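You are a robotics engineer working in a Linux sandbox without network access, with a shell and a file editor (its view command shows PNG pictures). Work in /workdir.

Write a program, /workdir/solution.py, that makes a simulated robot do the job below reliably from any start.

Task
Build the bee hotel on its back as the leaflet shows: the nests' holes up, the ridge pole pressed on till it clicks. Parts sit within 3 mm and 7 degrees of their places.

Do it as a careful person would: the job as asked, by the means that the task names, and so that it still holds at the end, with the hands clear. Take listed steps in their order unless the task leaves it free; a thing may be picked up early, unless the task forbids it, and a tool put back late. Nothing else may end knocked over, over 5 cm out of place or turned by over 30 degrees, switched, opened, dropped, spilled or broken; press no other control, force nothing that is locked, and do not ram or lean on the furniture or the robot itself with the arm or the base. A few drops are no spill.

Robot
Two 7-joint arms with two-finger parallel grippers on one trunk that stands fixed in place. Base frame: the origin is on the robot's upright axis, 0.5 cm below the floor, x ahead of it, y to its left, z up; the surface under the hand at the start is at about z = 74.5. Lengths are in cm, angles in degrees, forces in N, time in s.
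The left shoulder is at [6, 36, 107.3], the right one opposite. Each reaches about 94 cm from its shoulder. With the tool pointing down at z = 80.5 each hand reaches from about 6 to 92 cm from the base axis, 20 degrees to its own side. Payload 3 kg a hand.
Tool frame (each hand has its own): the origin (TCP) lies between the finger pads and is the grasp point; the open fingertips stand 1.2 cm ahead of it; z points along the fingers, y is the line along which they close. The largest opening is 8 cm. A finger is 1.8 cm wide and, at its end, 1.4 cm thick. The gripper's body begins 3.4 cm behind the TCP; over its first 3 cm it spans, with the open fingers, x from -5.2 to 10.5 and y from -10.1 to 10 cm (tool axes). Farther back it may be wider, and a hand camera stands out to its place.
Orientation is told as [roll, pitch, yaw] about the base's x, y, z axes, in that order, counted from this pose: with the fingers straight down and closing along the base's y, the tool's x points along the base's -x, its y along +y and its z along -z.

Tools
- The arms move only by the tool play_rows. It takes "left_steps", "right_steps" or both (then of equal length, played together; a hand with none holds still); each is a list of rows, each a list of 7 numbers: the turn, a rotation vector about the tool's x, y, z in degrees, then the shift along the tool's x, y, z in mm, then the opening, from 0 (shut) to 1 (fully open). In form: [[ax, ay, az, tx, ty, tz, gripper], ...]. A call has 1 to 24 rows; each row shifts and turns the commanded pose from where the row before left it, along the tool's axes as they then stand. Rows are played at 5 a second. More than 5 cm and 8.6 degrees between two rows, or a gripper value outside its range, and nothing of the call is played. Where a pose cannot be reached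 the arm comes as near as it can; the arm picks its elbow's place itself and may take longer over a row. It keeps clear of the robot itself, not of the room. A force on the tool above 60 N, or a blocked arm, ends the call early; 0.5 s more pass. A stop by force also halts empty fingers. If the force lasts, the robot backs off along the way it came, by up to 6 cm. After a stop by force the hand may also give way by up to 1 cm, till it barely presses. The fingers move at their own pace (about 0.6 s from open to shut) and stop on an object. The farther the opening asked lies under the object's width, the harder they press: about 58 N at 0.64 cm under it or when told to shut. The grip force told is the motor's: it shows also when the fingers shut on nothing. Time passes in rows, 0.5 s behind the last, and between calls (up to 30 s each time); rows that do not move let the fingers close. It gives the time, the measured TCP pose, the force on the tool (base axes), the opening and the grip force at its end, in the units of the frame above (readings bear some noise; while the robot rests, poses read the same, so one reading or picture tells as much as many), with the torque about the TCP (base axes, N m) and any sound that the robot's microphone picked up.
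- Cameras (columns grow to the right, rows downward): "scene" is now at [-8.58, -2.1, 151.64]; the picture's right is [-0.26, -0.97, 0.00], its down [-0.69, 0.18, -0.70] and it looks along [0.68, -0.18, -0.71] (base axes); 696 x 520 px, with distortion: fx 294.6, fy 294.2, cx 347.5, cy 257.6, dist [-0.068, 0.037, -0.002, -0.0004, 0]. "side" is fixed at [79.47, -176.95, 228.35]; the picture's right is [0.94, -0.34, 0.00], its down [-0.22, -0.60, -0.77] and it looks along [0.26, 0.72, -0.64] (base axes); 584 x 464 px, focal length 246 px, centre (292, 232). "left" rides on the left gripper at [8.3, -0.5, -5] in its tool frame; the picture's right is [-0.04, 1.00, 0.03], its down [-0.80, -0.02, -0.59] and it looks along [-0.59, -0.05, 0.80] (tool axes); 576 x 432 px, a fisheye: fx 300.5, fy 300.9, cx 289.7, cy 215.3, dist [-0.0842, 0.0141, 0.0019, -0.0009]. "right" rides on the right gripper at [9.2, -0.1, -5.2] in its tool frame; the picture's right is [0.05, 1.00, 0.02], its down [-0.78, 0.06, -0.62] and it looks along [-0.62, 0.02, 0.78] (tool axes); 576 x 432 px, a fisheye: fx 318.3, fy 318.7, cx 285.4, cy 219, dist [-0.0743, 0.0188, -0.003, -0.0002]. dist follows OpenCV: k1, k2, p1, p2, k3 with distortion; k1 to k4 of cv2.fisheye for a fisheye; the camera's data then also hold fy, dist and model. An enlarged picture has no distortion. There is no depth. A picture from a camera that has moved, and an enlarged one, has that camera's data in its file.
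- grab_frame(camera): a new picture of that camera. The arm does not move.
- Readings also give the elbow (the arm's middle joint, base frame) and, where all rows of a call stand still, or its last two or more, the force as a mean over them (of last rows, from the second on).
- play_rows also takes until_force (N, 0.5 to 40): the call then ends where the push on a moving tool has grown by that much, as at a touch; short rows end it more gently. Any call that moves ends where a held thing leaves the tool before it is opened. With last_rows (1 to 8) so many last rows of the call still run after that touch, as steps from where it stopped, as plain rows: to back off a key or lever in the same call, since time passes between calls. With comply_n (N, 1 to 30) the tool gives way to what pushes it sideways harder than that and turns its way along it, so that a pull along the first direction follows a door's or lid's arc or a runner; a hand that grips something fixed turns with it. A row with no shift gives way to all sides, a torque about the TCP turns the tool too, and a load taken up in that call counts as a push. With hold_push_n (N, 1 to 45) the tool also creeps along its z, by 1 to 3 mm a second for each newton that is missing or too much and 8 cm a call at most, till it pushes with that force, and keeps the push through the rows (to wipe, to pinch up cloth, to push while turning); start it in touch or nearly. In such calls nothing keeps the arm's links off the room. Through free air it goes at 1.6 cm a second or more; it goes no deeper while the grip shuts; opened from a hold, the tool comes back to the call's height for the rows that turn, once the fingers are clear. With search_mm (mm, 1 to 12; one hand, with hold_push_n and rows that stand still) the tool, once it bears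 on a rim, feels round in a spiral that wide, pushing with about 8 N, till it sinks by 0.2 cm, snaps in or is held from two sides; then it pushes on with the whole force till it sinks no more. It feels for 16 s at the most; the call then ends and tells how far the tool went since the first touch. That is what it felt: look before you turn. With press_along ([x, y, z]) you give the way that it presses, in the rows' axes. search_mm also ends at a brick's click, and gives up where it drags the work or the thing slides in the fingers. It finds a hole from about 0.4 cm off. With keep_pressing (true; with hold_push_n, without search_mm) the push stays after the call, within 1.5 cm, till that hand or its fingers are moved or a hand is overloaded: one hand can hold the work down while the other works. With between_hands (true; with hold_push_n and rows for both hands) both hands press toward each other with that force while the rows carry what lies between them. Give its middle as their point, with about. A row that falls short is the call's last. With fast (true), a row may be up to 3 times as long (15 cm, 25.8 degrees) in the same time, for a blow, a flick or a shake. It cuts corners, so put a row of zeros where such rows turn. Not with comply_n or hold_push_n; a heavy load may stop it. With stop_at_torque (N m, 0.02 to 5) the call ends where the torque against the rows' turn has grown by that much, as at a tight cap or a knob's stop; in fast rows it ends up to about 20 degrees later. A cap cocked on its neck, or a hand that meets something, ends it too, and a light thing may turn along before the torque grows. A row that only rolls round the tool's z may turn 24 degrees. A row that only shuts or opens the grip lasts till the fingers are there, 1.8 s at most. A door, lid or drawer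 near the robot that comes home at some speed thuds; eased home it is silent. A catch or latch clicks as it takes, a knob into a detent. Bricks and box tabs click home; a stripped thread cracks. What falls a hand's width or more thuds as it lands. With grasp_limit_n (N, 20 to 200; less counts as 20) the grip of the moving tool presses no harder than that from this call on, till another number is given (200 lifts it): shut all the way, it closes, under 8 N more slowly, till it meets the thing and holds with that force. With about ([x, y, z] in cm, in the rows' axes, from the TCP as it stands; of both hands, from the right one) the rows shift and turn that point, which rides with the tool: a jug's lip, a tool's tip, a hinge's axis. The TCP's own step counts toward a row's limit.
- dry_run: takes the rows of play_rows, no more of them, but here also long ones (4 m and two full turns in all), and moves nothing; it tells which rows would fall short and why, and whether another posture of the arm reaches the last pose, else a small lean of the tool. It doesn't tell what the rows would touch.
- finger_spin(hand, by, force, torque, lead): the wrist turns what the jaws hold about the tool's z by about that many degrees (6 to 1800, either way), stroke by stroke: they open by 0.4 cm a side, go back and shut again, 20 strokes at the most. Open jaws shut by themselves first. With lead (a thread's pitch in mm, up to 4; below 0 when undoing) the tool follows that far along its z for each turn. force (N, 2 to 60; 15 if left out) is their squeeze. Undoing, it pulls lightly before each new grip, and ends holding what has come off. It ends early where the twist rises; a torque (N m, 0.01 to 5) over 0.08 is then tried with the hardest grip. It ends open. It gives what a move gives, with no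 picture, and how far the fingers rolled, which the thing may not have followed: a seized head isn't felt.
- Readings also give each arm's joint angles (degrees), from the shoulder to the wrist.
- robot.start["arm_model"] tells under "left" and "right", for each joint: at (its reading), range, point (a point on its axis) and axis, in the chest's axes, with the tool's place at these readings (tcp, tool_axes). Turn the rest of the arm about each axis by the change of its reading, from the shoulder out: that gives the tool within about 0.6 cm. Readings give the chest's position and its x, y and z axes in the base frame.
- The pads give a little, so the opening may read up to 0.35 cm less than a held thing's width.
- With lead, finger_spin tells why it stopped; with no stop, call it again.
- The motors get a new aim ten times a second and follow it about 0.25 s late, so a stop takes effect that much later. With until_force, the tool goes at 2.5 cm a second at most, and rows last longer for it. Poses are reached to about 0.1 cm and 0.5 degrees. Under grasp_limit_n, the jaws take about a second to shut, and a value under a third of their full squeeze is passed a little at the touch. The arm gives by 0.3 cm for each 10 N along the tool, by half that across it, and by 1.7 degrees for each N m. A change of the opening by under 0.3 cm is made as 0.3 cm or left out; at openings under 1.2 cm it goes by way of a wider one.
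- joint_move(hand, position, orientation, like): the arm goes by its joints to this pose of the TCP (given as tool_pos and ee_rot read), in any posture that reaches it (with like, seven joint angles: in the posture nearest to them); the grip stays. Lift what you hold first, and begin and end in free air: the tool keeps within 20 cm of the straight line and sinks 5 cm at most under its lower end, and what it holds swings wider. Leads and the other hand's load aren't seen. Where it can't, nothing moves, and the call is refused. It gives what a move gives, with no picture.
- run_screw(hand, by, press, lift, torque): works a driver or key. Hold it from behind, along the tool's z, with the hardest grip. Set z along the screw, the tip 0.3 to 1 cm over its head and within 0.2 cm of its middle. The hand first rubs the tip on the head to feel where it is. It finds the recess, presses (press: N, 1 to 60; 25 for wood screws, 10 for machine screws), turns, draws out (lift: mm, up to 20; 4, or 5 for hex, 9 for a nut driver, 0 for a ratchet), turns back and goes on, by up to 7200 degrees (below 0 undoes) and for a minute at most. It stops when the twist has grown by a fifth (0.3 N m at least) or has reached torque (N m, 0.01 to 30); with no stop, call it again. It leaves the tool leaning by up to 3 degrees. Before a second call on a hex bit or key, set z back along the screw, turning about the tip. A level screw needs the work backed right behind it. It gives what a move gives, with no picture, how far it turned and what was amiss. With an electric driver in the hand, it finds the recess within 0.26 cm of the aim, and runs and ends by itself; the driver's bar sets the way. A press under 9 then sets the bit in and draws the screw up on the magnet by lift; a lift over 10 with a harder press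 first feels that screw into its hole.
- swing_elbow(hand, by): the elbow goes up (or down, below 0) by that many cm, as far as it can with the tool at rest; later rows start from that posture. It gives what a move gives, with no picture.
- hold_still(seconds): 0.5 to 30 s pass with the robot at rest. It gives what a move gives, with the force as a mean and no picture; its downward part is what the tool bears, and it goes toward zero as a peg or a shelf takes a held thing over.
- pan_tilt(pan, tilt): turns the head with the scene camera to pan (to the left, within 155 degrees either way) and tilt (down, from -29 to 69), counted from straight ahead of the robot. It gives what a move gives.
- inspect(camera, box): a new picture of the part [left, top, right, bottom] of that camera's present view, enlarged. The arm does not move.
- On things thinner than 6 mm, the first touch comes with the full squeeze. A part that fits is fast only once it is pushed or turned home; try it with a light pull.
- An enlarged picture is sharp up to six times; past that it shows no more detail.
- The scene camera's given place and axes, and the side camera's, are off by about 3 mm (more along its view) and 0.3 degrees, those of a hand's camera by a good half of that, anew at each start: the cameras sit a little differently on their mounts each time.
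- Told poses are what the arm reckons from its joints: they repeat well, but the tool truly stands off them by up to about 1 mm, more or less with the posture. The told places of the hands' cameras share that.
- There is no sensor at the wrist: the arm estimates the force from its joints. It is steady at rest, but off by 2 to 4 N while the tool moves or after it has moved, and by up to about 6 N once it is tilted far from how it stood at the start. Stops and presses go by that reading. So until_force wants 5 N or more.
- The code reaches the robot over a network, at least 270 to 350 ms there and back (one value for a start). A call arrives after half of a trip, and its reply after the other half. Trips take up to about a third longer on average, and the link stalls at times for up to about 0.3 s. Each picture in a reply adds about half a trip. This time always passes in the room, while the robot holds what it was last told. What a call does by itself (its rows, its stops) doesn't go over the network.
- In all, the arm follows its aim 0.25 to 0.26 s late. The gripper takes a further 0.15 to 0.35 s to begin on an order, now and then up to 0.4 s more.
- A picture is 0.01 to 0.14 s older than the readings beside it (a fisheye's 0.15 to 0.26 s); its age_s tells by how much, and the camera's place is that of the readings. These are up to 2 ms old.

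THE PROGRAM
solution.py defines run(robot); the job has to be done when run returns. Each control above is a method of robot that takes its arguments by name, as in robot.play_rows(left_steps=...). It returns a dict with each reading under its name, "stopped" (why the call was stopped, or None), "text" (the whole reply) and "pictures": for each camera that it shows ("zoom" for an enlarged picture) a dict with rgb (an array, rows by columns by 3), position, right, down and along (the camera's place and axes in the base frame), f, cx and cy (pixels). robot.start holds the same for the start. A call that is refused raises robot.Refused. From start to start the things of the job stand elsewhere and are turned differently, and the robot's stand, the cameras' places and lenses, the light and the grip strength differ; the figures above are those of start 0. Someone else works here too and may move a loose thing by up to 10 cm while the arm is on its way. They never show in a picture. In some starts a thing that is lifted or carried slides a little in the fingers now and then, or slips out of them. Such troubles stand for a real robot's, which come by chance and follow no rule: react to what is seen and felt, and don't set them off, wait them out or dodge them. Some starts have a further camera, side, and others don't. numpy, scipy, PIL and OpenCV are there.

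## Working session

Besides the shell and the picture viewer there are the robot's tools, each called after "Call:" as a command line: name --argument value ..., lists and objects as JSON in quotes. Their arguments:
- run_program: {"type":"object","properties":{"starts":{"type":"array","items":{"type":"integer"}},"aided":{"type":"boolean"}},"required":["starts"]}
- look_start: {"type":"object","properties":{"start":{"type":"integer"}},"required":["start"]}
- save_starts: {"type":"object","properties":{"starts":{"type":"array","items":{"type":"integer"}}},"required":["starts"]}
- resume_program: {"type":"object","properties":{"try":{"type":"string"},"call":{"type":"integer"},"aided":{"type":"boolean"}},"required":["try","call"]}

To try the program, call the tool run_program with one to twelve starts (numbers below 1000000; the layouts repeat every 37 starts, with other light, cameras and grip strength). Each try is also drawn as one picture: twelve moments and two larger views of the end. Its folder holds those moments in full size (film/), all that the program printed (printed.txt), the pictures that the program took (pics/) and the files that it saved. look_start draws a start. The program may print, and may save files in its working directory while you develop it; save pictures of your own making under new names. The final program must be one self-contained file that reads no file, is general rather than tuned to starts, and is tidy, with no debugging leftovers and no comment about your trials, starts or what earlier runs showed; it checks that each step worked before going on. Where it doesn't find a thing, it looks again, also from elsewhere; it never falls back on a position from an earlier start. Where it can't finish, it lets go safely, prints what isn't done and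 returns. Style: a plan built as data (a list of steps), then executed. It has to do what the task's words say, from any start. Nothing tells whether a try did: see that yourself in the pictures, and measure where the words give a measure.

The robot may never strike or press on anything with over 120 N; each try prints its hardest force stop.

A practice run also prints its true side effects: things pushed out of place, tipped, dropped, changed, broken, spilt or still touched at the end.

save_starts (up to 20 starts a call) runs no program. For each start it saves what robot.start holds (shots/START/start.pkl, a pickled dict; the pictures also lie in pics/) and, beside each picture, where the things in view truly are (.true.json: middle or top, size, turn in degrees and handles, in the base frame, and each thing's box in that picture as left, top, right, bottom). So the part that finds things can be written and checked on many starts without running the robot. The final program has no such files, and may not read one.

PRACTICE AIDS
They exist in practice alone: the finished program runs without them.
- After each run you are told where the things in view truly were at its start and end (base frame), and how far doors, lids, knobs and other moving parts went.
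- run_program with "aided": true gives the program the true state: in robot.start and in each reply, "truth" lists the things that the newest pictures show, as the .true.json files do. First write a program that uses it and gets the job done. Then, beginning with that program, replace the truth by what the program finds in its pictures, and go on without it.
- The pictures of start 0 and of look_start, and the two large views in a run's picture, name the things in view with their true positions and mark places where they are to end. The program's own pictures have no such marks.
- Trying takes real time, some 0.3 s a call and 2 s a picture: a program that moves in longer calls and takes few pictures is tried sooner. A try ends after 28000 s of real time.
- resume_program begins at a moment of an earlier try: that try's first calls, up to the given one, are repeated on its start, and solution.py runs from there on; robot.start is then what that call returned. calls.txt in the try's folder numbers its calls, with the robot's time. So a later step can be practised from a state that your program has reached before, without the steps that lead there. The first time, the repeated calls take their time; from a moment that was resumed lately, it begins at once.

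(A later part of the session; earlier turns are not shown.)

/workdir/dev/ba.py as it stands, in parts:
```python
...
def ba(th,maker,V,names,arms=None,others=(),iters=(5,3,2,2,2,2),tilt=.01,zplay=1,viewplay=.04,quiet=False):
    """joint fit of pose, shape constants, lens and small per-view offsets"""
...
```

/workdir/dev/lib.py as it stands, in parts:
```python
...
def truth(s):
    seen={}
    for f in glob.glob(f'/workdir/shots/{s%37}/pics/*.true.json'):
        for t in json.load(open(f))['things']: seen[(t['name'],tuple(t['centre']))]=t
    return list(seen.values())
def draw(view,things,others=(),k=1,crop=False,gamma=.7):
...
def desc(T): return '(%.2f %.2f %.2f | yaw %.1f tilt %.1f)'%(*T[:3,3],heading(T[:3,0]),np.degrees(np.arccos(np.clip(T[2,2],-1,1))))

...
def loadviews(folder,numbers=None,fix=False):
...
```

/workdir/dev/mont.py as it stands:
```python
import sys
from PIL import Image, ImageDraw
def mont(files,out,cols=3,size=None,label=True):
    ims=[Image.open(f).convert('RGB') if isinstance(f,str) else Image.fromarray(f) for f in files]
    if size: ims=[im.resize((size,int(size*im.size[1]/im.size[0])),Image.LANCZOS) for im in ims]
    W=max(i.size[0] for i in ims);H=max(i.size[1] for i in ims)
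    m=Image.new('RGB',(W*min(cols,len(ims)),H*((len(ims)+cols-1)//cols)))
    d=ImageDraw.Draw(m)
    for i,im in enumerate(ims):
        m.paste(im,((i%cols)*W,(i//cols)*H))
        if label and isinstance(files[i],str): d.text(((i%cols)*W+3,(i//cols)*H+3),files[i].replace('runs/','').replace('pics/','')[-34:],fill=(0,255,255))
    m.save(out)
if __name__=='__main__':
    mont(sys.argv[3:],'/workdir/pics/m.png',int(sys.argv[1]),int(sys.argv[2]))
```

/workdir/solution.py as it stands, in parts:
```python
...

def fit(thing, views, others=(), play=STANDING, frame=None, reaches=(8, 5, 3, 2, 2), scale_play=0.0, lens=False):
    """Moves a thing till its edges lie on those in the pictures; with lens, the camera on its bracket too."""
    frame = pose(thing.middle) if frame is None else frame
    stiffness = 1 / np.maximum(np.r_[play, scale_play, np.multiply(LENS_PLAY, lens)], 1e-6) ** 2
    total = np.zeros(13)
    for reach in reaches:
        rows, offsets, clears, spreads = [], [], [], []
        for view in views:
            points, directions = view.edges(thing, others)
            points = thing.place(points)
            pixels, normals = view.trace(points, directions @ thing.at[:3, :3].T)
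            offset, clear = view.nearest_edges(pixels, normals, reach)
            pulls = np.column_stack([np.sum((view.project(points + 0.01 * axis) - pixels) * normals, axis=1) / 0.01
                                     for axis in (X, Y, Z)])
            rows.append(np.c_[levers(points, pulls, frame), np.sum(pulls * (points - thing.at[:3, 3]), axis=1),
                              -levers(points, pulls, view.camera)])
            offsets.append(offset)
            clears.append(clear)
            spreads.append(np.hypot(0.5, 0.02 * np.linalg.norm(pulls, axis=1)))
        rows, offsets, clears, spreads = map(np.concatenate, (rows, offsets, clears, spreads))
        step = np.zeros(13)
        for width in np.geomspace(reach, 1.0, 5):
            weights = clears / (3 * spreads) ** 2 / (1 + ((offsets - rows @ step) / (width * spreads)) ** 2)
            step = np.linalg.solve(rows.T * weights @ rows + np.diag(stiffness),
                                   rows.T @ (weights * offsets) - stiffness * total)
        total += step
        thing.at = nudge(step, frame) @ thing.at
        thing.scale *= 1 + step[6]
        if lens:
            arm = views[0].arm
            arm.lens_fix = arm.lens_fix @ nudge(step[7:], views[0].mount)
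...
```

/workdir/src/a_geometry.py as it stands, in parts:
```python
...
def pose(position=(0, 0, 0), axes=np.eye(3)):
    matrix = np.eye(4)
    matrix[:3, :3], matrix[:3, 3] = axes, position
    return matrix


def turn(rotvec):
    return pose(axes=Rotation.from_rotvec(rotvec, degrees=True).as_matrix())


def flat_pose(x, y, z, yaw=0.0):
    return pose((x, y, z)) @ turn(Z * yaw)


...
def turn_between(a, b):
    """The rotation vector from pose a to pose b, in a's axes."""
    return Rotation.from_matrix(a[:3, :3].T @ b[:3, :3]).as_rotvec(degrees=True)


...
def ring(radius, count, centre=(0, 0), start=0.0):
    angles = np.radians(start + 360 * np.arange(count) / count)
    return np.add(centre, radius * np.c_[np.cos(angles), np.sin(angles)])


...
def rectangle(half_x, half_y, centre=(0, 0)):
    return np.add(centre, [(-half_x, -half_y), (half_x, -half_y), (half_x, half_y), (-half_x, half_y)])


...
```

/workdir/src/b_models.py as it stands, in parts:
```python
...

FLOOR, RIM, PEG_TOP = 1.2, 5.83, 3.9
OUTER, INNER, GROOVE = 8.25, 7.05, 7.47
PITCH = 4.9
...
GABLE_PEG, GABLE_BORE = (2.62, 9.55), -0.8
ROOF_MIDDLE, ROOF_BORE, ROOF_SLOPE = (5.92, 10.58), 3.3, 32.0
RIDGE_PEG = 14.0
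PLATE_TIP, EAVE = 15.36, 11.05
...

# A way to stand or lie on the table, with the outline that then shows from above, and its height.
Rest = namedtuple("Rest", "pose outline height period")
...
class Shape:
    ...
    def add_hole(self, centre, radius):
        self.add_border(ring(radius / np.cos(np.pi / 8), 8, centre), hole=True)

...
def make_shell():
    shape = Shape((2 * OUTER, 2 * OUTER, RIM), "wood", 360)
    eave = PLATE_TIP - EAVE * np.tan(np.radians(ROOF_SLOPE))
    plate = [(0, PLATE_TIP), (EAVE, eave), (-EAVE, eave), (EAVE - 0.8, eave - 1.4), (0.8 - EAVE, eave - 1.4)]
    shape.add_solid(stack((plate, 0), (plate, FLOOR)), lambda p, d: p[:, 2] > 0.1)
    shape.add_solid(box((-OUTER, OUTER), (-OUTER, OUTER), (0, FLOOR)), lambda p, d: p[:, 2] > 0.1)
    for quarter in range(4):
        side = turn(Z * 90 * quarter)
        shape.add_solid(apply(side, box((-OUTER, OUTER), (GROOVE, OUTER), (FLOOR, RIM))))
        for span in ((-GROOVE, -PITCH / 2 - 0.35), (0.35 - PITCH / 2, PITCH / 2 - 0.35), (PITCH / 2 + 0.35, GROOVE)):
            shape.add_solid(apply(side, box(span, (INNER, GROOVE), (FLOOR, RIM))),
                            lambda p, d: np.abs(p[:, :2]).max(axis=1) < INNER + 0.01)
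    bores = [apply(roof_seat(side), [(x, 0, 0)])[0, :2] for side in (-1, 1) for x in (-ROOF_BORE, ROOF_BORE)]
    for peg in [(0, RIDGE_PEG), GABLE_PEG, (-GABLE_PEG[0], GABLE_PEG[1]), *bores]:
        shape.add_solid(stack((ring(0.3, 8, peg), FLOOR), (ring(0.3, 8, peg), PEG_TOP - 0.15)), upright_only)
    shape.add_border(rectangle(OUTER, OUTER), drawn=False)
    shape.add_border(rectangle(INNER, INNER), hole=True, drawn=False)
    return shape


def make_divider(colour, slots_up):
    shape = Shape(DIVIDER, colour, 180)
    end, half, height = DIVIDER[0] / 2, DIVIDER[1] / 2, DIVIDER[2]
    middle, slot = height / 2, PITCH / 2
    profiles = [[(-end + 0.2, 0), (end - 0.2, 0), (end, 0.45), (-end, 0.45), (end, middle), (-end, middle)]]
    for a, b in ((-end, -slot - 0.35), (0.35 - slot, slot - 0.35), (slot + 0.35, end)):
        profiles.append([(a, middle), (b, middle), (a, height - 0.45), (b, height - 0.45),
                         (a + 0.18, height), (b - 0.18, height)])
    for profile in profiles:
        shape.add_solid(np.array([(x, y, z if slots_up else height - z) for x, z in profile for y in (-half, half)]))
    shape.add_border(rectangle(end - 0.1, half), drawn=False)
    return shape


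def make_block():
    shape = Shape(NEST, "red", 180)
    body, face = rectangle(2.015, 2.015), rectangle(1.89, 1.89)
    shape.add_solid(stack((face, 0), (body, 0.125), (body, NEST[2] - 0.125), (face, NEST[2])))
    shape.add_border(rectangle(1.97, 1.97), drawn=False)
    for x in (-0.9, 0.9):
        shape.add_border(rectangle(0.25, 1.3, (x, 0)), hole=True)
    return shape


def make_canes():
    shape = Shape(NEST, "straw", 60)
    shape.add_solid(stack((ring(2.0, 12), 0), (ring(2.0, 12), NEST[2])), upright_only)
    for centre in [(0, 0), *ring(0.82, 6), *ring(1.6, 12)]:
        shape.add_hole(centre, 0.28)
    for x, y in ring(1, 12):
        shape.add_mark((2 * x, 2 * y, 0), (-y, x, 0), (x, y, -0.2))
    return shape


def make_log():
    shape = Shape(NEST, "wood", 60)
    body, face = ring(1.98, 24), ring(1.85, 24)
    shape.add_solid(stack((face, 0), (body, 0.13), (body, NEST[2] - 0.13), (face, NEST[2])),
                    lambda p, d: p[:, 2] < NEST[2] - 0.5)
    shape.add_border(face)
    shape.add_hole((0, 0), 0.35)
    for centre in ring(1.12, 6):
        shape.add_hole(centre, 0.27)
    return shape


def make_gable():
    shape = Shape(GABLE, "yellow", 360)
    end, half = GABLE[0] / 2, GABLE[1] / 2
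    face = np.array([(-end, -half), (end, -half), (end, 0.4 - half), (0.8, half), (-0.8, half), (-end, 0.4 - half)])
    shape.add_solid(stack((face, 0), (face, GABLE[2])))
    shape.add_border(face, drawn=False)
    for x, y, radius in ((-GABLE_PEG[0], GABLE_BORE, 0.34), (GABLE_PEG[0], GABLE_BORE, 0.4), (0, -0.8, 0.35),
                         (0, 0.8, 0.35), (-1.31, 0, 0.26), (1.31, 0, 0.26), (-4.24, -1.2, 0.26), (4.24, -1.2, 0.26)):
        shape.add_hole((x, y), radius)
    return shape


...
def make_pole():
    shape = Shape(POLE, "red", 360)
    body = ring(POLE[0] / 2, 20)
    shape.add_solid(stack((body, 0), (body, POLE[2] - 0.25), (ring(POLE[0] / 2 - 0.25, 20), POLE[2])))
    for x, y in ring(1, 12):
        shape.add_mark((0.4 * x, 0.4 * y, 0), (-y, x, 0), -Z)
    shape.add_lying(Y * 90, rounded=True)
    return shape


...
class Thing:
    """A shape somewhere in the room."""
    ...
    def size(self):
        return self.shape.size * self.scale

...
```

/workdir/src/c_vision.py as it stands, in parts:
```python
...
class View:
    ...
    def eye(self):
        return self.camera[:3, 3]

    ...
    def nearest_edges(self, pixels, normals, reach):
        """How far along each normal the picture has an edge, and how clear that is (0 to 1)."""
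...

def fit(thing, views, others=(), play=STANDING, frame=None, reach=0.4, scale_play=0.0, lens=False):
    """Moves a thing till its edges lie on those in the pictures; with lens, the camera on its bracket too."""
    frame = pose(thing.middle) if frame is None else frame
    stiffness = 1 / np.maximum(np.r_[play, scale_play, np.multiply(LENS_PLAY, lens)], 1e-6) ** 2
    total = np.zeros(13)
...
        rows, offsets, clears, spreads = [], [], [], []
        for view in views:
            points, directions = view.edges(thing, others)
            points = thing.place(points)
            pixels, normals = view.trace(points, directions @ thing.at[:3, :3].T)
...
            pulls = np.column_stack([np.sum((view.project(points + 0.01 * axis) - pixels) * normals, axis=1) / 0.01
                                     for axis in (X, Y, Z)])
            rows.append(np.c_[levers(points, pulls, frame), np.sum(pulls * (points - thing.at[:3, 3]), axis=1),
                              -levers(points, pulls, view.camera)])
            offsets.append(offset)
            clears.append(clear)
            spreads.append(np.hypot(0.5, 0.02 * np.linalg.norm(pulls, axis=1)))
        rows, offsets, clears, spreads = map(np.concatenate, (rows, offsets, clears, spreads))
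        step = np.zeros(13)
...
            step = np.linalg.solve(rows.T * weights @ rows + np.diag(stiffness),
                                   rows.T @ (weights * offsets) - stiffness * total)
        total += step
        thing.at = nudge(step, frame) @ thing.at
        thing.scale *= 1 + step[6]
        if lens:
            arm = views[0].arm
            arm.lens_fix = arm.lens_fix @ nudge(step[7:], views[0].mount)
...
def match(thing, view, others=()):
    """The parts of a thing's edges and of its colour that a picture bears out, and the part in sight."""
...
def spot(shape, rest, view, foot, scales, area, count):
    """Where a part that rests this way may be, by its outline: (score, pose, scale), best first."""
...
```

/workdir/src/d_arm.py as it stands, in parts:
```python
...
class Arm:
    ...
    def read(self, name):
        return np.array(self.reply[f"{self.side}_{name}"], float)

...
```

```bash
cd /workdir/dev && python3 - <<'E'
s=open('/workdir/src/c_vision.py').read()
s=s.replace("reaches=(8, 5, 3, 2, 2), scale_play=0.0, lens=False","reach=0.4, scale_play=0.0, lens=False")
s=s.replace("    for reach in reaches:\n        rows,","    for span in np.geomspace(reach, 0.08, int(2 + 8 * reach)):\n        rows,")
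s=s.replace('''            offset, clear = view.nearest_edges(pixels, normals, reach)
''','''            width = max(2, round(span * view.picture["f"] / np.linalg.norm(thing.middle - view.eye)))
            offset, clear = view.nearest_edges(pixels, normals, width)
''')
s=s.replace('''        for width in np.geomspace(reach, 1.0, 5):
            weights = clears / (3 * spreads) ** 2 / (1 + ((offsets - rows @ step) / (width * spreads)) ** 2)''','''        for tolerance in np.geomspace(2 * width, max(1.0, width / 3), 5):
            weights = clears / (3 * spreads) ** 2 / (1 + ((offsets - rows @ step) / (tolerance * spreads)) ** 2)''')
open('/workdir/src/c_vision.py','w').write(s)
E
cat > t3.py <<'E'
from ba import *
out=[]; fixes={}
for s,k in ((0,1.),(20,21.5/23.4)):
    V,A=loadviews(f'/workdir/runs/009_start{s}'); t=[t for t in truth(s) if 'shell' in t['name']][0]
    W=[v for v in V if v.tag and v.tag[0]=='shell' and 'model' not in v.picture]
    sh=Thing('shell',make_shell(),flat_pose(*t['centre'][:2],t['foot_top_z'][0],t['yaw'])@pose((0,-3.46*k,0)),k)
    for h in A:
        w=[v for v in W if v.arm.side==h]
        if w: fit(sh,w,play=(1,1,1,.02,.02,5),reach=.6,lens=True,scale_play=.03); print(h,desc(sh.at),sh.scale/k,A[h].lens_fix[:3,3],turn_between(np.eye(4),A[h].lens_fix))
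    ba(sh,make_shell,W,'FLOOR INNER GROOVE PITCH GABLE_PEG[0] GABLE_PEG[1] ROOF_MIDDLE[0] ROOF_MIDDLE[1] ROOF_BORE ROOF_SLOPE RIDGE_PEG PLATE_TIP EAVE'.split(),A,iters=(5,4,4,3,3,2,2))
    out+=[draw(v,[sh],crop=True,k=2) for v in W[1:4]]; fixes[s]={h:A[h].lens_fix for h in A}
pickle.dump(fixes,open('fix009.pkl','wb'))
mont(out,'/workdir/pics/m.png',3,600)
E
python3 t3.py; python3 - <<'E'
from lib import *
M={}
for s in range(37):
    for t in truth(s): M.setdefault(t['name'],{})[s]=t['size']
k=np.array([sum(sum(M[n][s]) for n in M if len(M[n])==37) for s in range(37)]); k/=k[0]
for n in M: 
    a=np.array([np.array(M[n][s])/k[s] for s in M[n]]); print(n,len(a),np.round(a.mean(0),3).tolist(),a.std(0))
print(k.min(),k.max(),k[20])
E
```

```text
right (68.14 -27.31 74.58 | yaw 100.0 tilt 0.0) 0.9982962964196839 [ 0.17 -0.13 -0.06] [ 0.06 -0.11  0.  ]
shell (68.14 -27.32 74.60 | yaw 99.7 tilt 0.0) res 0.21 FLOOR=1.253(14) INNER=7.036(2) GROOVE=7.473(8) PITCH=4.907(6) GABLE_PEG[0]=2.654(7) GABLE_PEG[1]=9.619(7) ROOF_MIDDLE[0]=5.964(6) ROOF_MIDDLE[1]=10.650(6) ROOF_BORE=3.251(6) ROOF_SLOPE=31.831(36) RIDGE_PEG=14.004(9) PLATE_TIP=15.403(8) EAVE=11.117(10) views [0.02 0.03 0.04 0.01 0.03 0.01]
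  lens right [ 0.16 -0.15 -0.08] [-0.03 -0.07  0.26]
left (71.33 -2.91 74.83 | yaw -119.4 tilt 0.0) 0.9760027030055666 [-0.16  0.26 -0.17] [-0.08 -0.18  0.11]
right (71.32 -2.88 74.73 | yaw -119.4 tilt 0.0) 0.9872097608768841 [ 0.24 -0.04 -0.05] [-0.11 -0.11 -0.04]
shell (71.32 -2.89 74.76 | yaw -119.4 tilt 0.0) res 0.17 FLOOR=1.326(12) INNER=7.035(2) GROOVE=7.460(6) PITCH=4.902(5) GABLE_PEG[0]=2.642(10) GABLE_PEG[1]=9.600(8) ROOF_MIDDLE[0]=5.941(5) ROOF_MIDDLE[1]=10.655(6) ROOF_BORE=3.304(5) ROOF_SLOPE=31.874(32) RIDGE_PEG=14.007(13) PLATE_TIP=15.370(7) EAVE=11.100(7) views [0.03 0.03 0.05 0.02 0.02 0.01]
  lens left [-0.01  0.29 -0.43] [-0.04 -0.23  0.12]
  lens right [ 0.26 -0.04 -0.06] [-0.11 -0.21 -0.03]
bee hotel shell 37 [21.907, 23.327, 5.831] [0.03 0.04 0.03]
slotted divider 37 [14.557, 0.619, 4.423] [0.03 0.02 0.03]
drilled log 37 [3.98, 3.98, 6.427] [0.03 0.03 0.03]
cane bundle 37 [3.98, 3.98, 6.427] [0.03 0.03 0.03]
slotted nest block 37 [4.019, 4.019, 6.427] [0.03 0.03 0.03]
gable block 37 [14.468, 4.114, 4.423] [0.03 0.03 0.03]
roof board 37 [11.052, 1.4, 7.543] [0.03 0.02 0.03]
0.9222434671765455 1.0458891013384322 0.9222434671765455
```

```bash
cd /workdir/dev && python3 - <<'E'
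s=open('/workdir/src/b_models.py').read()
a=s.index("FLOOR, RIM"); b=s.index("# A way to stand")
s=s[:a]+'''FLOOR, RIM, PEG_TOP = 1.2, 5.8, 3.9
OUTER, INNER, GROOVE = 8.1, 6.9, 7.33
PITCH, SLOT = 4.8, 0.7
DIVIDER = (14.5, 0.6, 4.4)
NEST = (4.0, 4.0, 6.4)
GABLE = (14.4, 4.1, 4.4)
ROOF = (11.0, 1.4, 7.5)
POLE = (2.2, 2.2, 8.8)
GABLE_PEG, GABLE_BORE = (2.6, 9.44), -0.8
ROOF_MIDDLE, ROOF_BORE, ROOF_SLOPE = (5.845, 10.46), 3.2, 32.0
RIDGE_PEG = 13.75
PLATE_TIP, EAVE = 15.11, 10.9
RACK_FLOOR, RACK_TOP = 0.8, 2.4
PEG=0.3
Q=(0.8,1.4, 2.0,1.88,0.25,1.3,0.9, 0.82,1.6,0.28,1.98, 1.85,0.35,1.12,0.27, 0.4,0.8,0.34,0.4,-0.8,0.35,0.8,1.31,0.0,0.26,4.24,-1.2, 0.25,0.4, 0.2,0.45,0.18, 1.98)


'''+s[b:]
for a,b in [("(EAVE - 0.8, eave - 1.4), (0.8 - EAVE, eave - 1.4)","(EAVE - Q[0], eave - Q[1]), (Q[0] - EAVE, eave - Q[1])"),
("-PITCH / 2 - 0.35), (0.35 - PITCH / 2, PITCH / 2 - 0.35), (PITCH / 2 + 0.35,","-(PITCH + SLOT) / 2), ((SLOT - PITCH) / 2, (PITCH - SLOT) / 2), ((PITCH + SLOT) / 2,"),
("ring(0.3, 8, peg)","ring(PEG, 8, peg)"),
("rectangle(2.015, 2.015), rectangle(1.89, 1.89)","rectangle(Q[2], Q[2]), rectangle(Q[3], Q[3])"),
("for x in (-0.9, 0.9):","for x in (-Q[6], Q[6]):"),("rectangle(0.25, 1.3, (x, 0))","rectangle(Q[4], Q[5], (x, 0))"),
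("ring(0.82, 6), *ring(1.6, 12)","ring(Q[7], 6), *ring(Q[8], 12)"),("add_hole(centre, 0.28)","add_hole(centre, Q[9])"),("ring(2.0, 12)","ring(Q[10], 12)"),
("ring(1.98, 24), ring(1.85, 24)","ring(Q[32], 24), ring(Q[11], 24)"),("add_hole((0, 0), 0.35)","add_hole((0, 0), Q[12])"),("ring(1.12, 6)","ring(Q[13], 6)"),("add_hole(centre, 0.27)","add_hole(centre, Q[14])"),
("(end, 0.4 - half), (0.8, half), (-0.8, half), (-end, 0.4 - half)","(end, Q[15] - half), (Q[16], half), (-Q[16], half), (-end, Q[15] - half)"),
("GABLE_BORE, 0.34), (GABLE_PEG[0], GABLE_BORE, 0.4), (0, -0.8, 0.35)","GABLE_BORE, Q[17]), (GABLE_PEG[0], GABLE_BORE, Q[18]), (0, Q[19], Q[20])"),
("(0, 0.8, 0.35), (-1.31, 0, 0.26), (1.31, 0, 0.26), (-4.24, -1.2, 0.26), (4.24, -1.2, 0.26)","(0, Q[21], Q[20]), (-Q[22], Q[23], Q[24]), (Q[22], Q[23], Q[24]), (-Q[25], Q[26], Q[24]), (Q[25], Q[26], Q[24])"),
("POLE[2] - 0.25), (ring(POLE[0] / 2 - 0.25","POLE[2] - Q[27]), (ring(POLE[0] / 2 - Q[27]"),("(0.4 * x, 0.4 * y, 0)","(Q[28] * x, Q[28] * y, 0)"),
("(-end + 0.2, 0), (end - 0.2, 0), (end, 0.45), (-end, 0.45)","(-end + Q[29], 0), (end - Q[29], 0), (end, Q[30]), (-end, Q[30])"),
("-slot - 0.35), (0.35 - slot, slot - 0.35), (slot + 0.35","-slot - SLOT / 2), (SLOT / 2 - slot, slot - SLOT / 2), (slot + SLOT / 2"),
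("(a + 0.18, height), (b - 0.18, height)","(a + Q[31], height), (b - Q[31], height)")]:
    assert a in s,a; s=s.replace(a,b)
open('/workdir/src/b_models.py','w').write(s)
E
cat > t3.py <<'E'
from ba import *
out=[]
MK={'slotted nest block':('nest block',make_block,'Q[2] Q[3] Q[4] Q[5] Q[6]'),'cane bundle':('cane bundle',make_canes,'Q[7] Q[8] Q[9] Q[10]'),'drilled log':('drilled log',make_log,'Q[11] Q[12] Q[13] Q[14] Q[32]'),
'gable block':('gable block',make_gable,'GABLE[0] GABLE[1] GABLE_BORE GABLE_PEG[0] '+' '.join('Q[%d]'%i for i in range(15,27))),'roof board':('roof board',make_roof,'ROOF[0] ROOF[1] ROOF_BORE'),'ridge pole':('ridge pole',make_pole,'POLE[0] POLE[2] Q[27] Q[28]')}
for s,k in ((0,1.0047),(20,.9266)):
    V,A=loadviews(f'/workdir/runs/009_start{s}'); t=[t for t in truth(s) if 'shell' in t['name']][0]
    W=[v for v in V if v.tag and v.tag[0]=='shell' and 'model' not in v.picture]
    sh=Thing('shell',make_shell(),flat_pose(*t['centre'][:2],t['foot_top_z'][0],t['yaw'])@pose((0,-3.5*k,0)),k)
    for h in A:
        w=[v for v in W if v.arm.side==h]
        if w: fit(sh,w,play=(1,1,1,.02,.02,5),reach=.6,lens=True)
    ba(sh,make_shell,W,'FLOOR OUTER INNER GROOVE PITCH SLOT PEG GABLE_PEG[0] GABLE_PEG[1] ROOF_MIDDLE[0] ROOF_MIDDLE[1] ROOF_BORE ROOF_SLOPE RIDGE_PEG PLATE_TIP Q[0] Q[1]'.split(),A,iters=(5,4,4,3,3,2,2))
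    groups={}
    for v in V:
        if v.tag and v.tag[0]!='shell': groups.setdefault((v.tag[0],tuple(v.tag[1])),[]).append(v)
    for (name,p),W in groups.items():
        if name=='slotted divider': opts=[(c+' divider',(lambda c=c:make_divider(c,c=='white')),'DIVIDER[0] DIVIDER[1] PITCH SLOT Q[29] Q[30] Q[31]') for c in ('white','green')]
        else: opts=[MK[name]]
        c=[]
        for kind,mk,names in opts:
            S=mk(); rest=(S.lying or [S.upright])[0]
            for sc,at,_ in spot(S,rest,W[0],sh.at[2,3]+.8*k*(name in('roof board','slotted divider')),(k,),np.array(p[:2])+[[-12,-12],[12,12]],6):
                for a in [at]+([at@pose(Z*S.size[2]*k)@turn(X*180)] if S.lying else []):
                    th=Thing(kind,S,a,k)
                    if np.linalg.norm(th.middle-p)<1.5: fit(th,W,play=(1,1,.3,.02,.02,10),lens=True); m=np.mean([match(th,v) for v in W],0); c.append((m[0]*m[1]**.3,len(c),th,mk,names))
        if not c: print('none',name); continue
        _,_,th,mk,names=max(c)
        ba(th,mk,W,names.split(),iters=(7,5,4,3,3,2,2),viewplay=.08)
        if s==20: out+=[draw(v,[th],crop=True,k=1.5) for v in W[1:3]]
mont(out,'/workdir/pics/m.png',4,470)
E
python3 t3.py
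```

```text
shell (68.10 -27.33 74.55 | yaw 99.7 tilt 0.0) res 0.19 FLOOR=1.320(12) OUTER=8.095(10) INNER=6.904(8) GROOVE=7.323(10) PITCH=4.809(8) SLOT=0.665(6) PEG=0.312(2) GABLE_PEG[0]=2.606(7) GABLE_PEG[1]=9.421(13) ROOF_MIDDLE[0]=5.855(9) ROOF_MIDDLE[1]=10.455(13) ROOF_BORE=3.199(7) ROOF_SLOPE=31.891(35) RIDGE_PEG=13.734(18) PLATE_TIP=15.114(19) Q[0]=0.666(25) Q[1]=1.289(13) views [0.02 0.03 0.03 0.01 0.03 0.01]
  lens right [ 0.   -0.15  0.27] [-0.04 -0.08  0.25]
roof board (60.68 16.63 75.20 | yaw 60.9 tilt 0.0) res 0.24 ROOF[0]=11.005(21) ROOF[1]=1.426(6) ROOF_BORE=3.248(11) views [0.07 0.05 0.07 0.   0.01 0.01]
white divider (50.18 2.51 75.34 | yaw 69.1 tilt 0.0) res 0.41 DIVIDER[0]=14.529(35) DIVIDER[1]=0.498(5) PITCH=4.808(15) SLOT=0.636(12) Q[29]=0.111(113) Q[30]=0.166(101) Q[31]=0.149(11) views [0.11 0.11 0.2  0.01 0.01 0.01]
green divider (61.46 -1.79 74.78 | yaw 69.0 tilt 0.0) res 0.33 DIVIDER[0]=14.447(42) DIVIDER[1]=0.465(5) PITCH=4.924(24) SLOT=0.453(29) Q[29]=0.001(26) Q[30]=0.166(500) Q[31]=-0.019(19) views [0.09 0.08 0.08 0.02 0.01 0.03]
gable block (79.40 12.08 74.26 | yaw 29.3 tilt 0.0) res 0.46 GABLE[0]=14.457(40) GABLE[1]=4.050(18) GABLE_BORE=-0.742(13) GABLE_PEG[0]=2.680(14) Q[15]=0.359(12) Q[16]=0.800(27) Q[17]=0.349(12) Q[18]=0.496(12) Q[19]=-0.796(17) Q[20]=0.356(8) Q[21]=0.815(15) Q[22]=1.309(12) Q[23]=0.008(13) Q[24]=0.258(6) Q[25]=4.205(16) Q[26]=-1.202(14) views [0.03 0.01 0.04 0.01 0.   0.01]
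ridge pole (67.09 -6.23 75.63 | yaw -178.8 tilt 90.0) res 0.23 POLE[0]=2.200(9) POLE[2]=8.800(39) Q[27]=0.289(26) Q[28]=0.416(11) views [0.02 0.03 0.03 0.   0.   0.  ]
nest block (46.70 -46.23 74.46 | yaw 165.9 tilt 0.0) res 0.18 Q[2]=2.009(4) Q[3]=1.905(4) Q[4]=0.245(2) Q[5]=1.296(5) Q[6]=0.902(2) views [0.07 0.01 0.04 0.02 0.01 0.01]
cane bundle (55.51 -56.17 74.64 | yaw 17.0 tilt 0.0) res 0.23 Q[7]=0.808(3) Q[8]=1.585(3) Q[9]=0.268(1) Q[10]=1.986(4) views [0.06 0.03 0.06 0.01 0.   0.  ]
drilled log (58.32 -43.24 74.58 | yaw 43.3 tilt 0.0) res 0.33 Q[11]=1.838(4) Q[12]=0.351(4) Q[13]=1.125(3) Q[14]=0.271(2) Q[32]=1.984(5) views [0.03 0.03 0.1  0.   0.   0.  ]
shell (71.31 -2.89 74.70 | yaw -119.4 tilt 0.0) res 0.15 FLOOR=1.374(10) OUTER=8.109(6) INNER=6.916(6) GROOVE=7.333(7) PITCH=4.813(6) SLOT=0.666(5) PEG=0.312(3) GABLE_PEG[0]=2.603(9) GABLE_PEG[1]=9.426(11) ROOF_MIDDLE[0]=5.839(6) ROOF_MIDDLE[1]=10.477(10) ROOF_BORE=3.250(6) ROOF_SLOPE=31.912(31) RIDGE_PEG=13.757(15) PLATE_TIP=15.111(13) Q[0]=0.696(15) Q[1]=1.283(11) views [0.03 0.03 0.05 0.02 0.02 0.01]
  lens left [ 0.04  0.29 -0.56] [-0.04 -0.25  0.14]
  lens right [ 0.32 -0.03 -0.18] [-0.1  -0.22 -0.02]
white divider (61.16 20.64 75.29 | yaw 87.7 tilt 0.0) res 0.32 DIVIDER[0]=14.612(34) DIVIDER[1]=0.468(5) PITCH=4.817(15) SLOT=0.630(11) Q[29]=0.004(16) Q[30]=0.166(500) Q[31]=0.157(11) views [0.03 0.04 0.08 0.02 0.   0.01]
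green divider (72.16 20.21 74.71 | yaw 87.6 tilt 0.0) res 0.34 DIVIDER[0]=14.431(32) DIVIDER[1]=0.586(6) PITCH=4.769(19) SLOT=0.677(17) Q[29]=0.187(18) Q[30]=0.115(36) Q[31]=0.191(23) views [0.16 0.11 0.19 0.02 0.01 0.01]
gable block (77.64 37.21 74.62 | yaw -148.5 tilt 0.0) res 0.55 GABLE[0]=14.411(37) GABLE[1]=4.042(17) GABLE_BORE=-0.744(12) GABLE_PEG[0]=2.559(13) Q[15]=0.357(12) Q[16]=0.830(27) Q[17]=0.319(11) Q[18]=0.471(10) Q[19]=-0.801(17) Q[20]=0.366(8) Q[21]=0.810(16) Q[22]=1.308(12) Q[23]=0.005(12) Q[24]=0.267(5) Q[25]=4.208(14) Q[26]=-1.201(12) views [0.05 0.03 0.15 0.02 0.02 0.02]
roof board (53.18 37.94 75.64 | yaw 103.9 tilt 0.0) res 0.45 ROOF[0]=10.930(33) ROOF[1]=1.443(7) ROOF_BORE=3.214(18) views [0.04 0.12 0.12 0.01 0.   0.01]
ridge pole (77.40 13.66 75.71 | yaw -158.3 tilt 90.0) res 0.65 POLE[0]=2.232(12) POLE[2]=8.765(40) Q[27]=0.291(29) Q[28]=0.454(13) views [0.03 0.03 0.02 0.   0.   0.  ]
cane bundle (51.66 -13.36 74.61 | yaw 58.3 tilt 0.0) res 0.19 Q[7]=0.805(3) Q[8]=1.580(3) Q[9]=0.268(1) Q[10]=1.979(4) views [0.03 0.01 0.04 0.01 0.   0.  ]
drilled log (56.82 -45.04 74.69 | yaw 21.6 tilt 0.0) res 0.30 Q[11]=1.831(4) Q[12]=0.353(4) Q[13]=1.123(3) Q[14]=0.272(2) Q[32]=1.977(5) views [0.04 0.02 0.05 0.01 0.   0.  ]
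nest block (64.59 -52.60 74.52 | yaw 58.4 tilt 0.0) res 0.20 Q[2]=2.020(3) Q[3]=1.919(3) Q[4]=0.248(2) Q[5]=1.308(5) Q[6]=0.908(2) views [0.06 0.02 0.03 0.03 0.   0.01]
```

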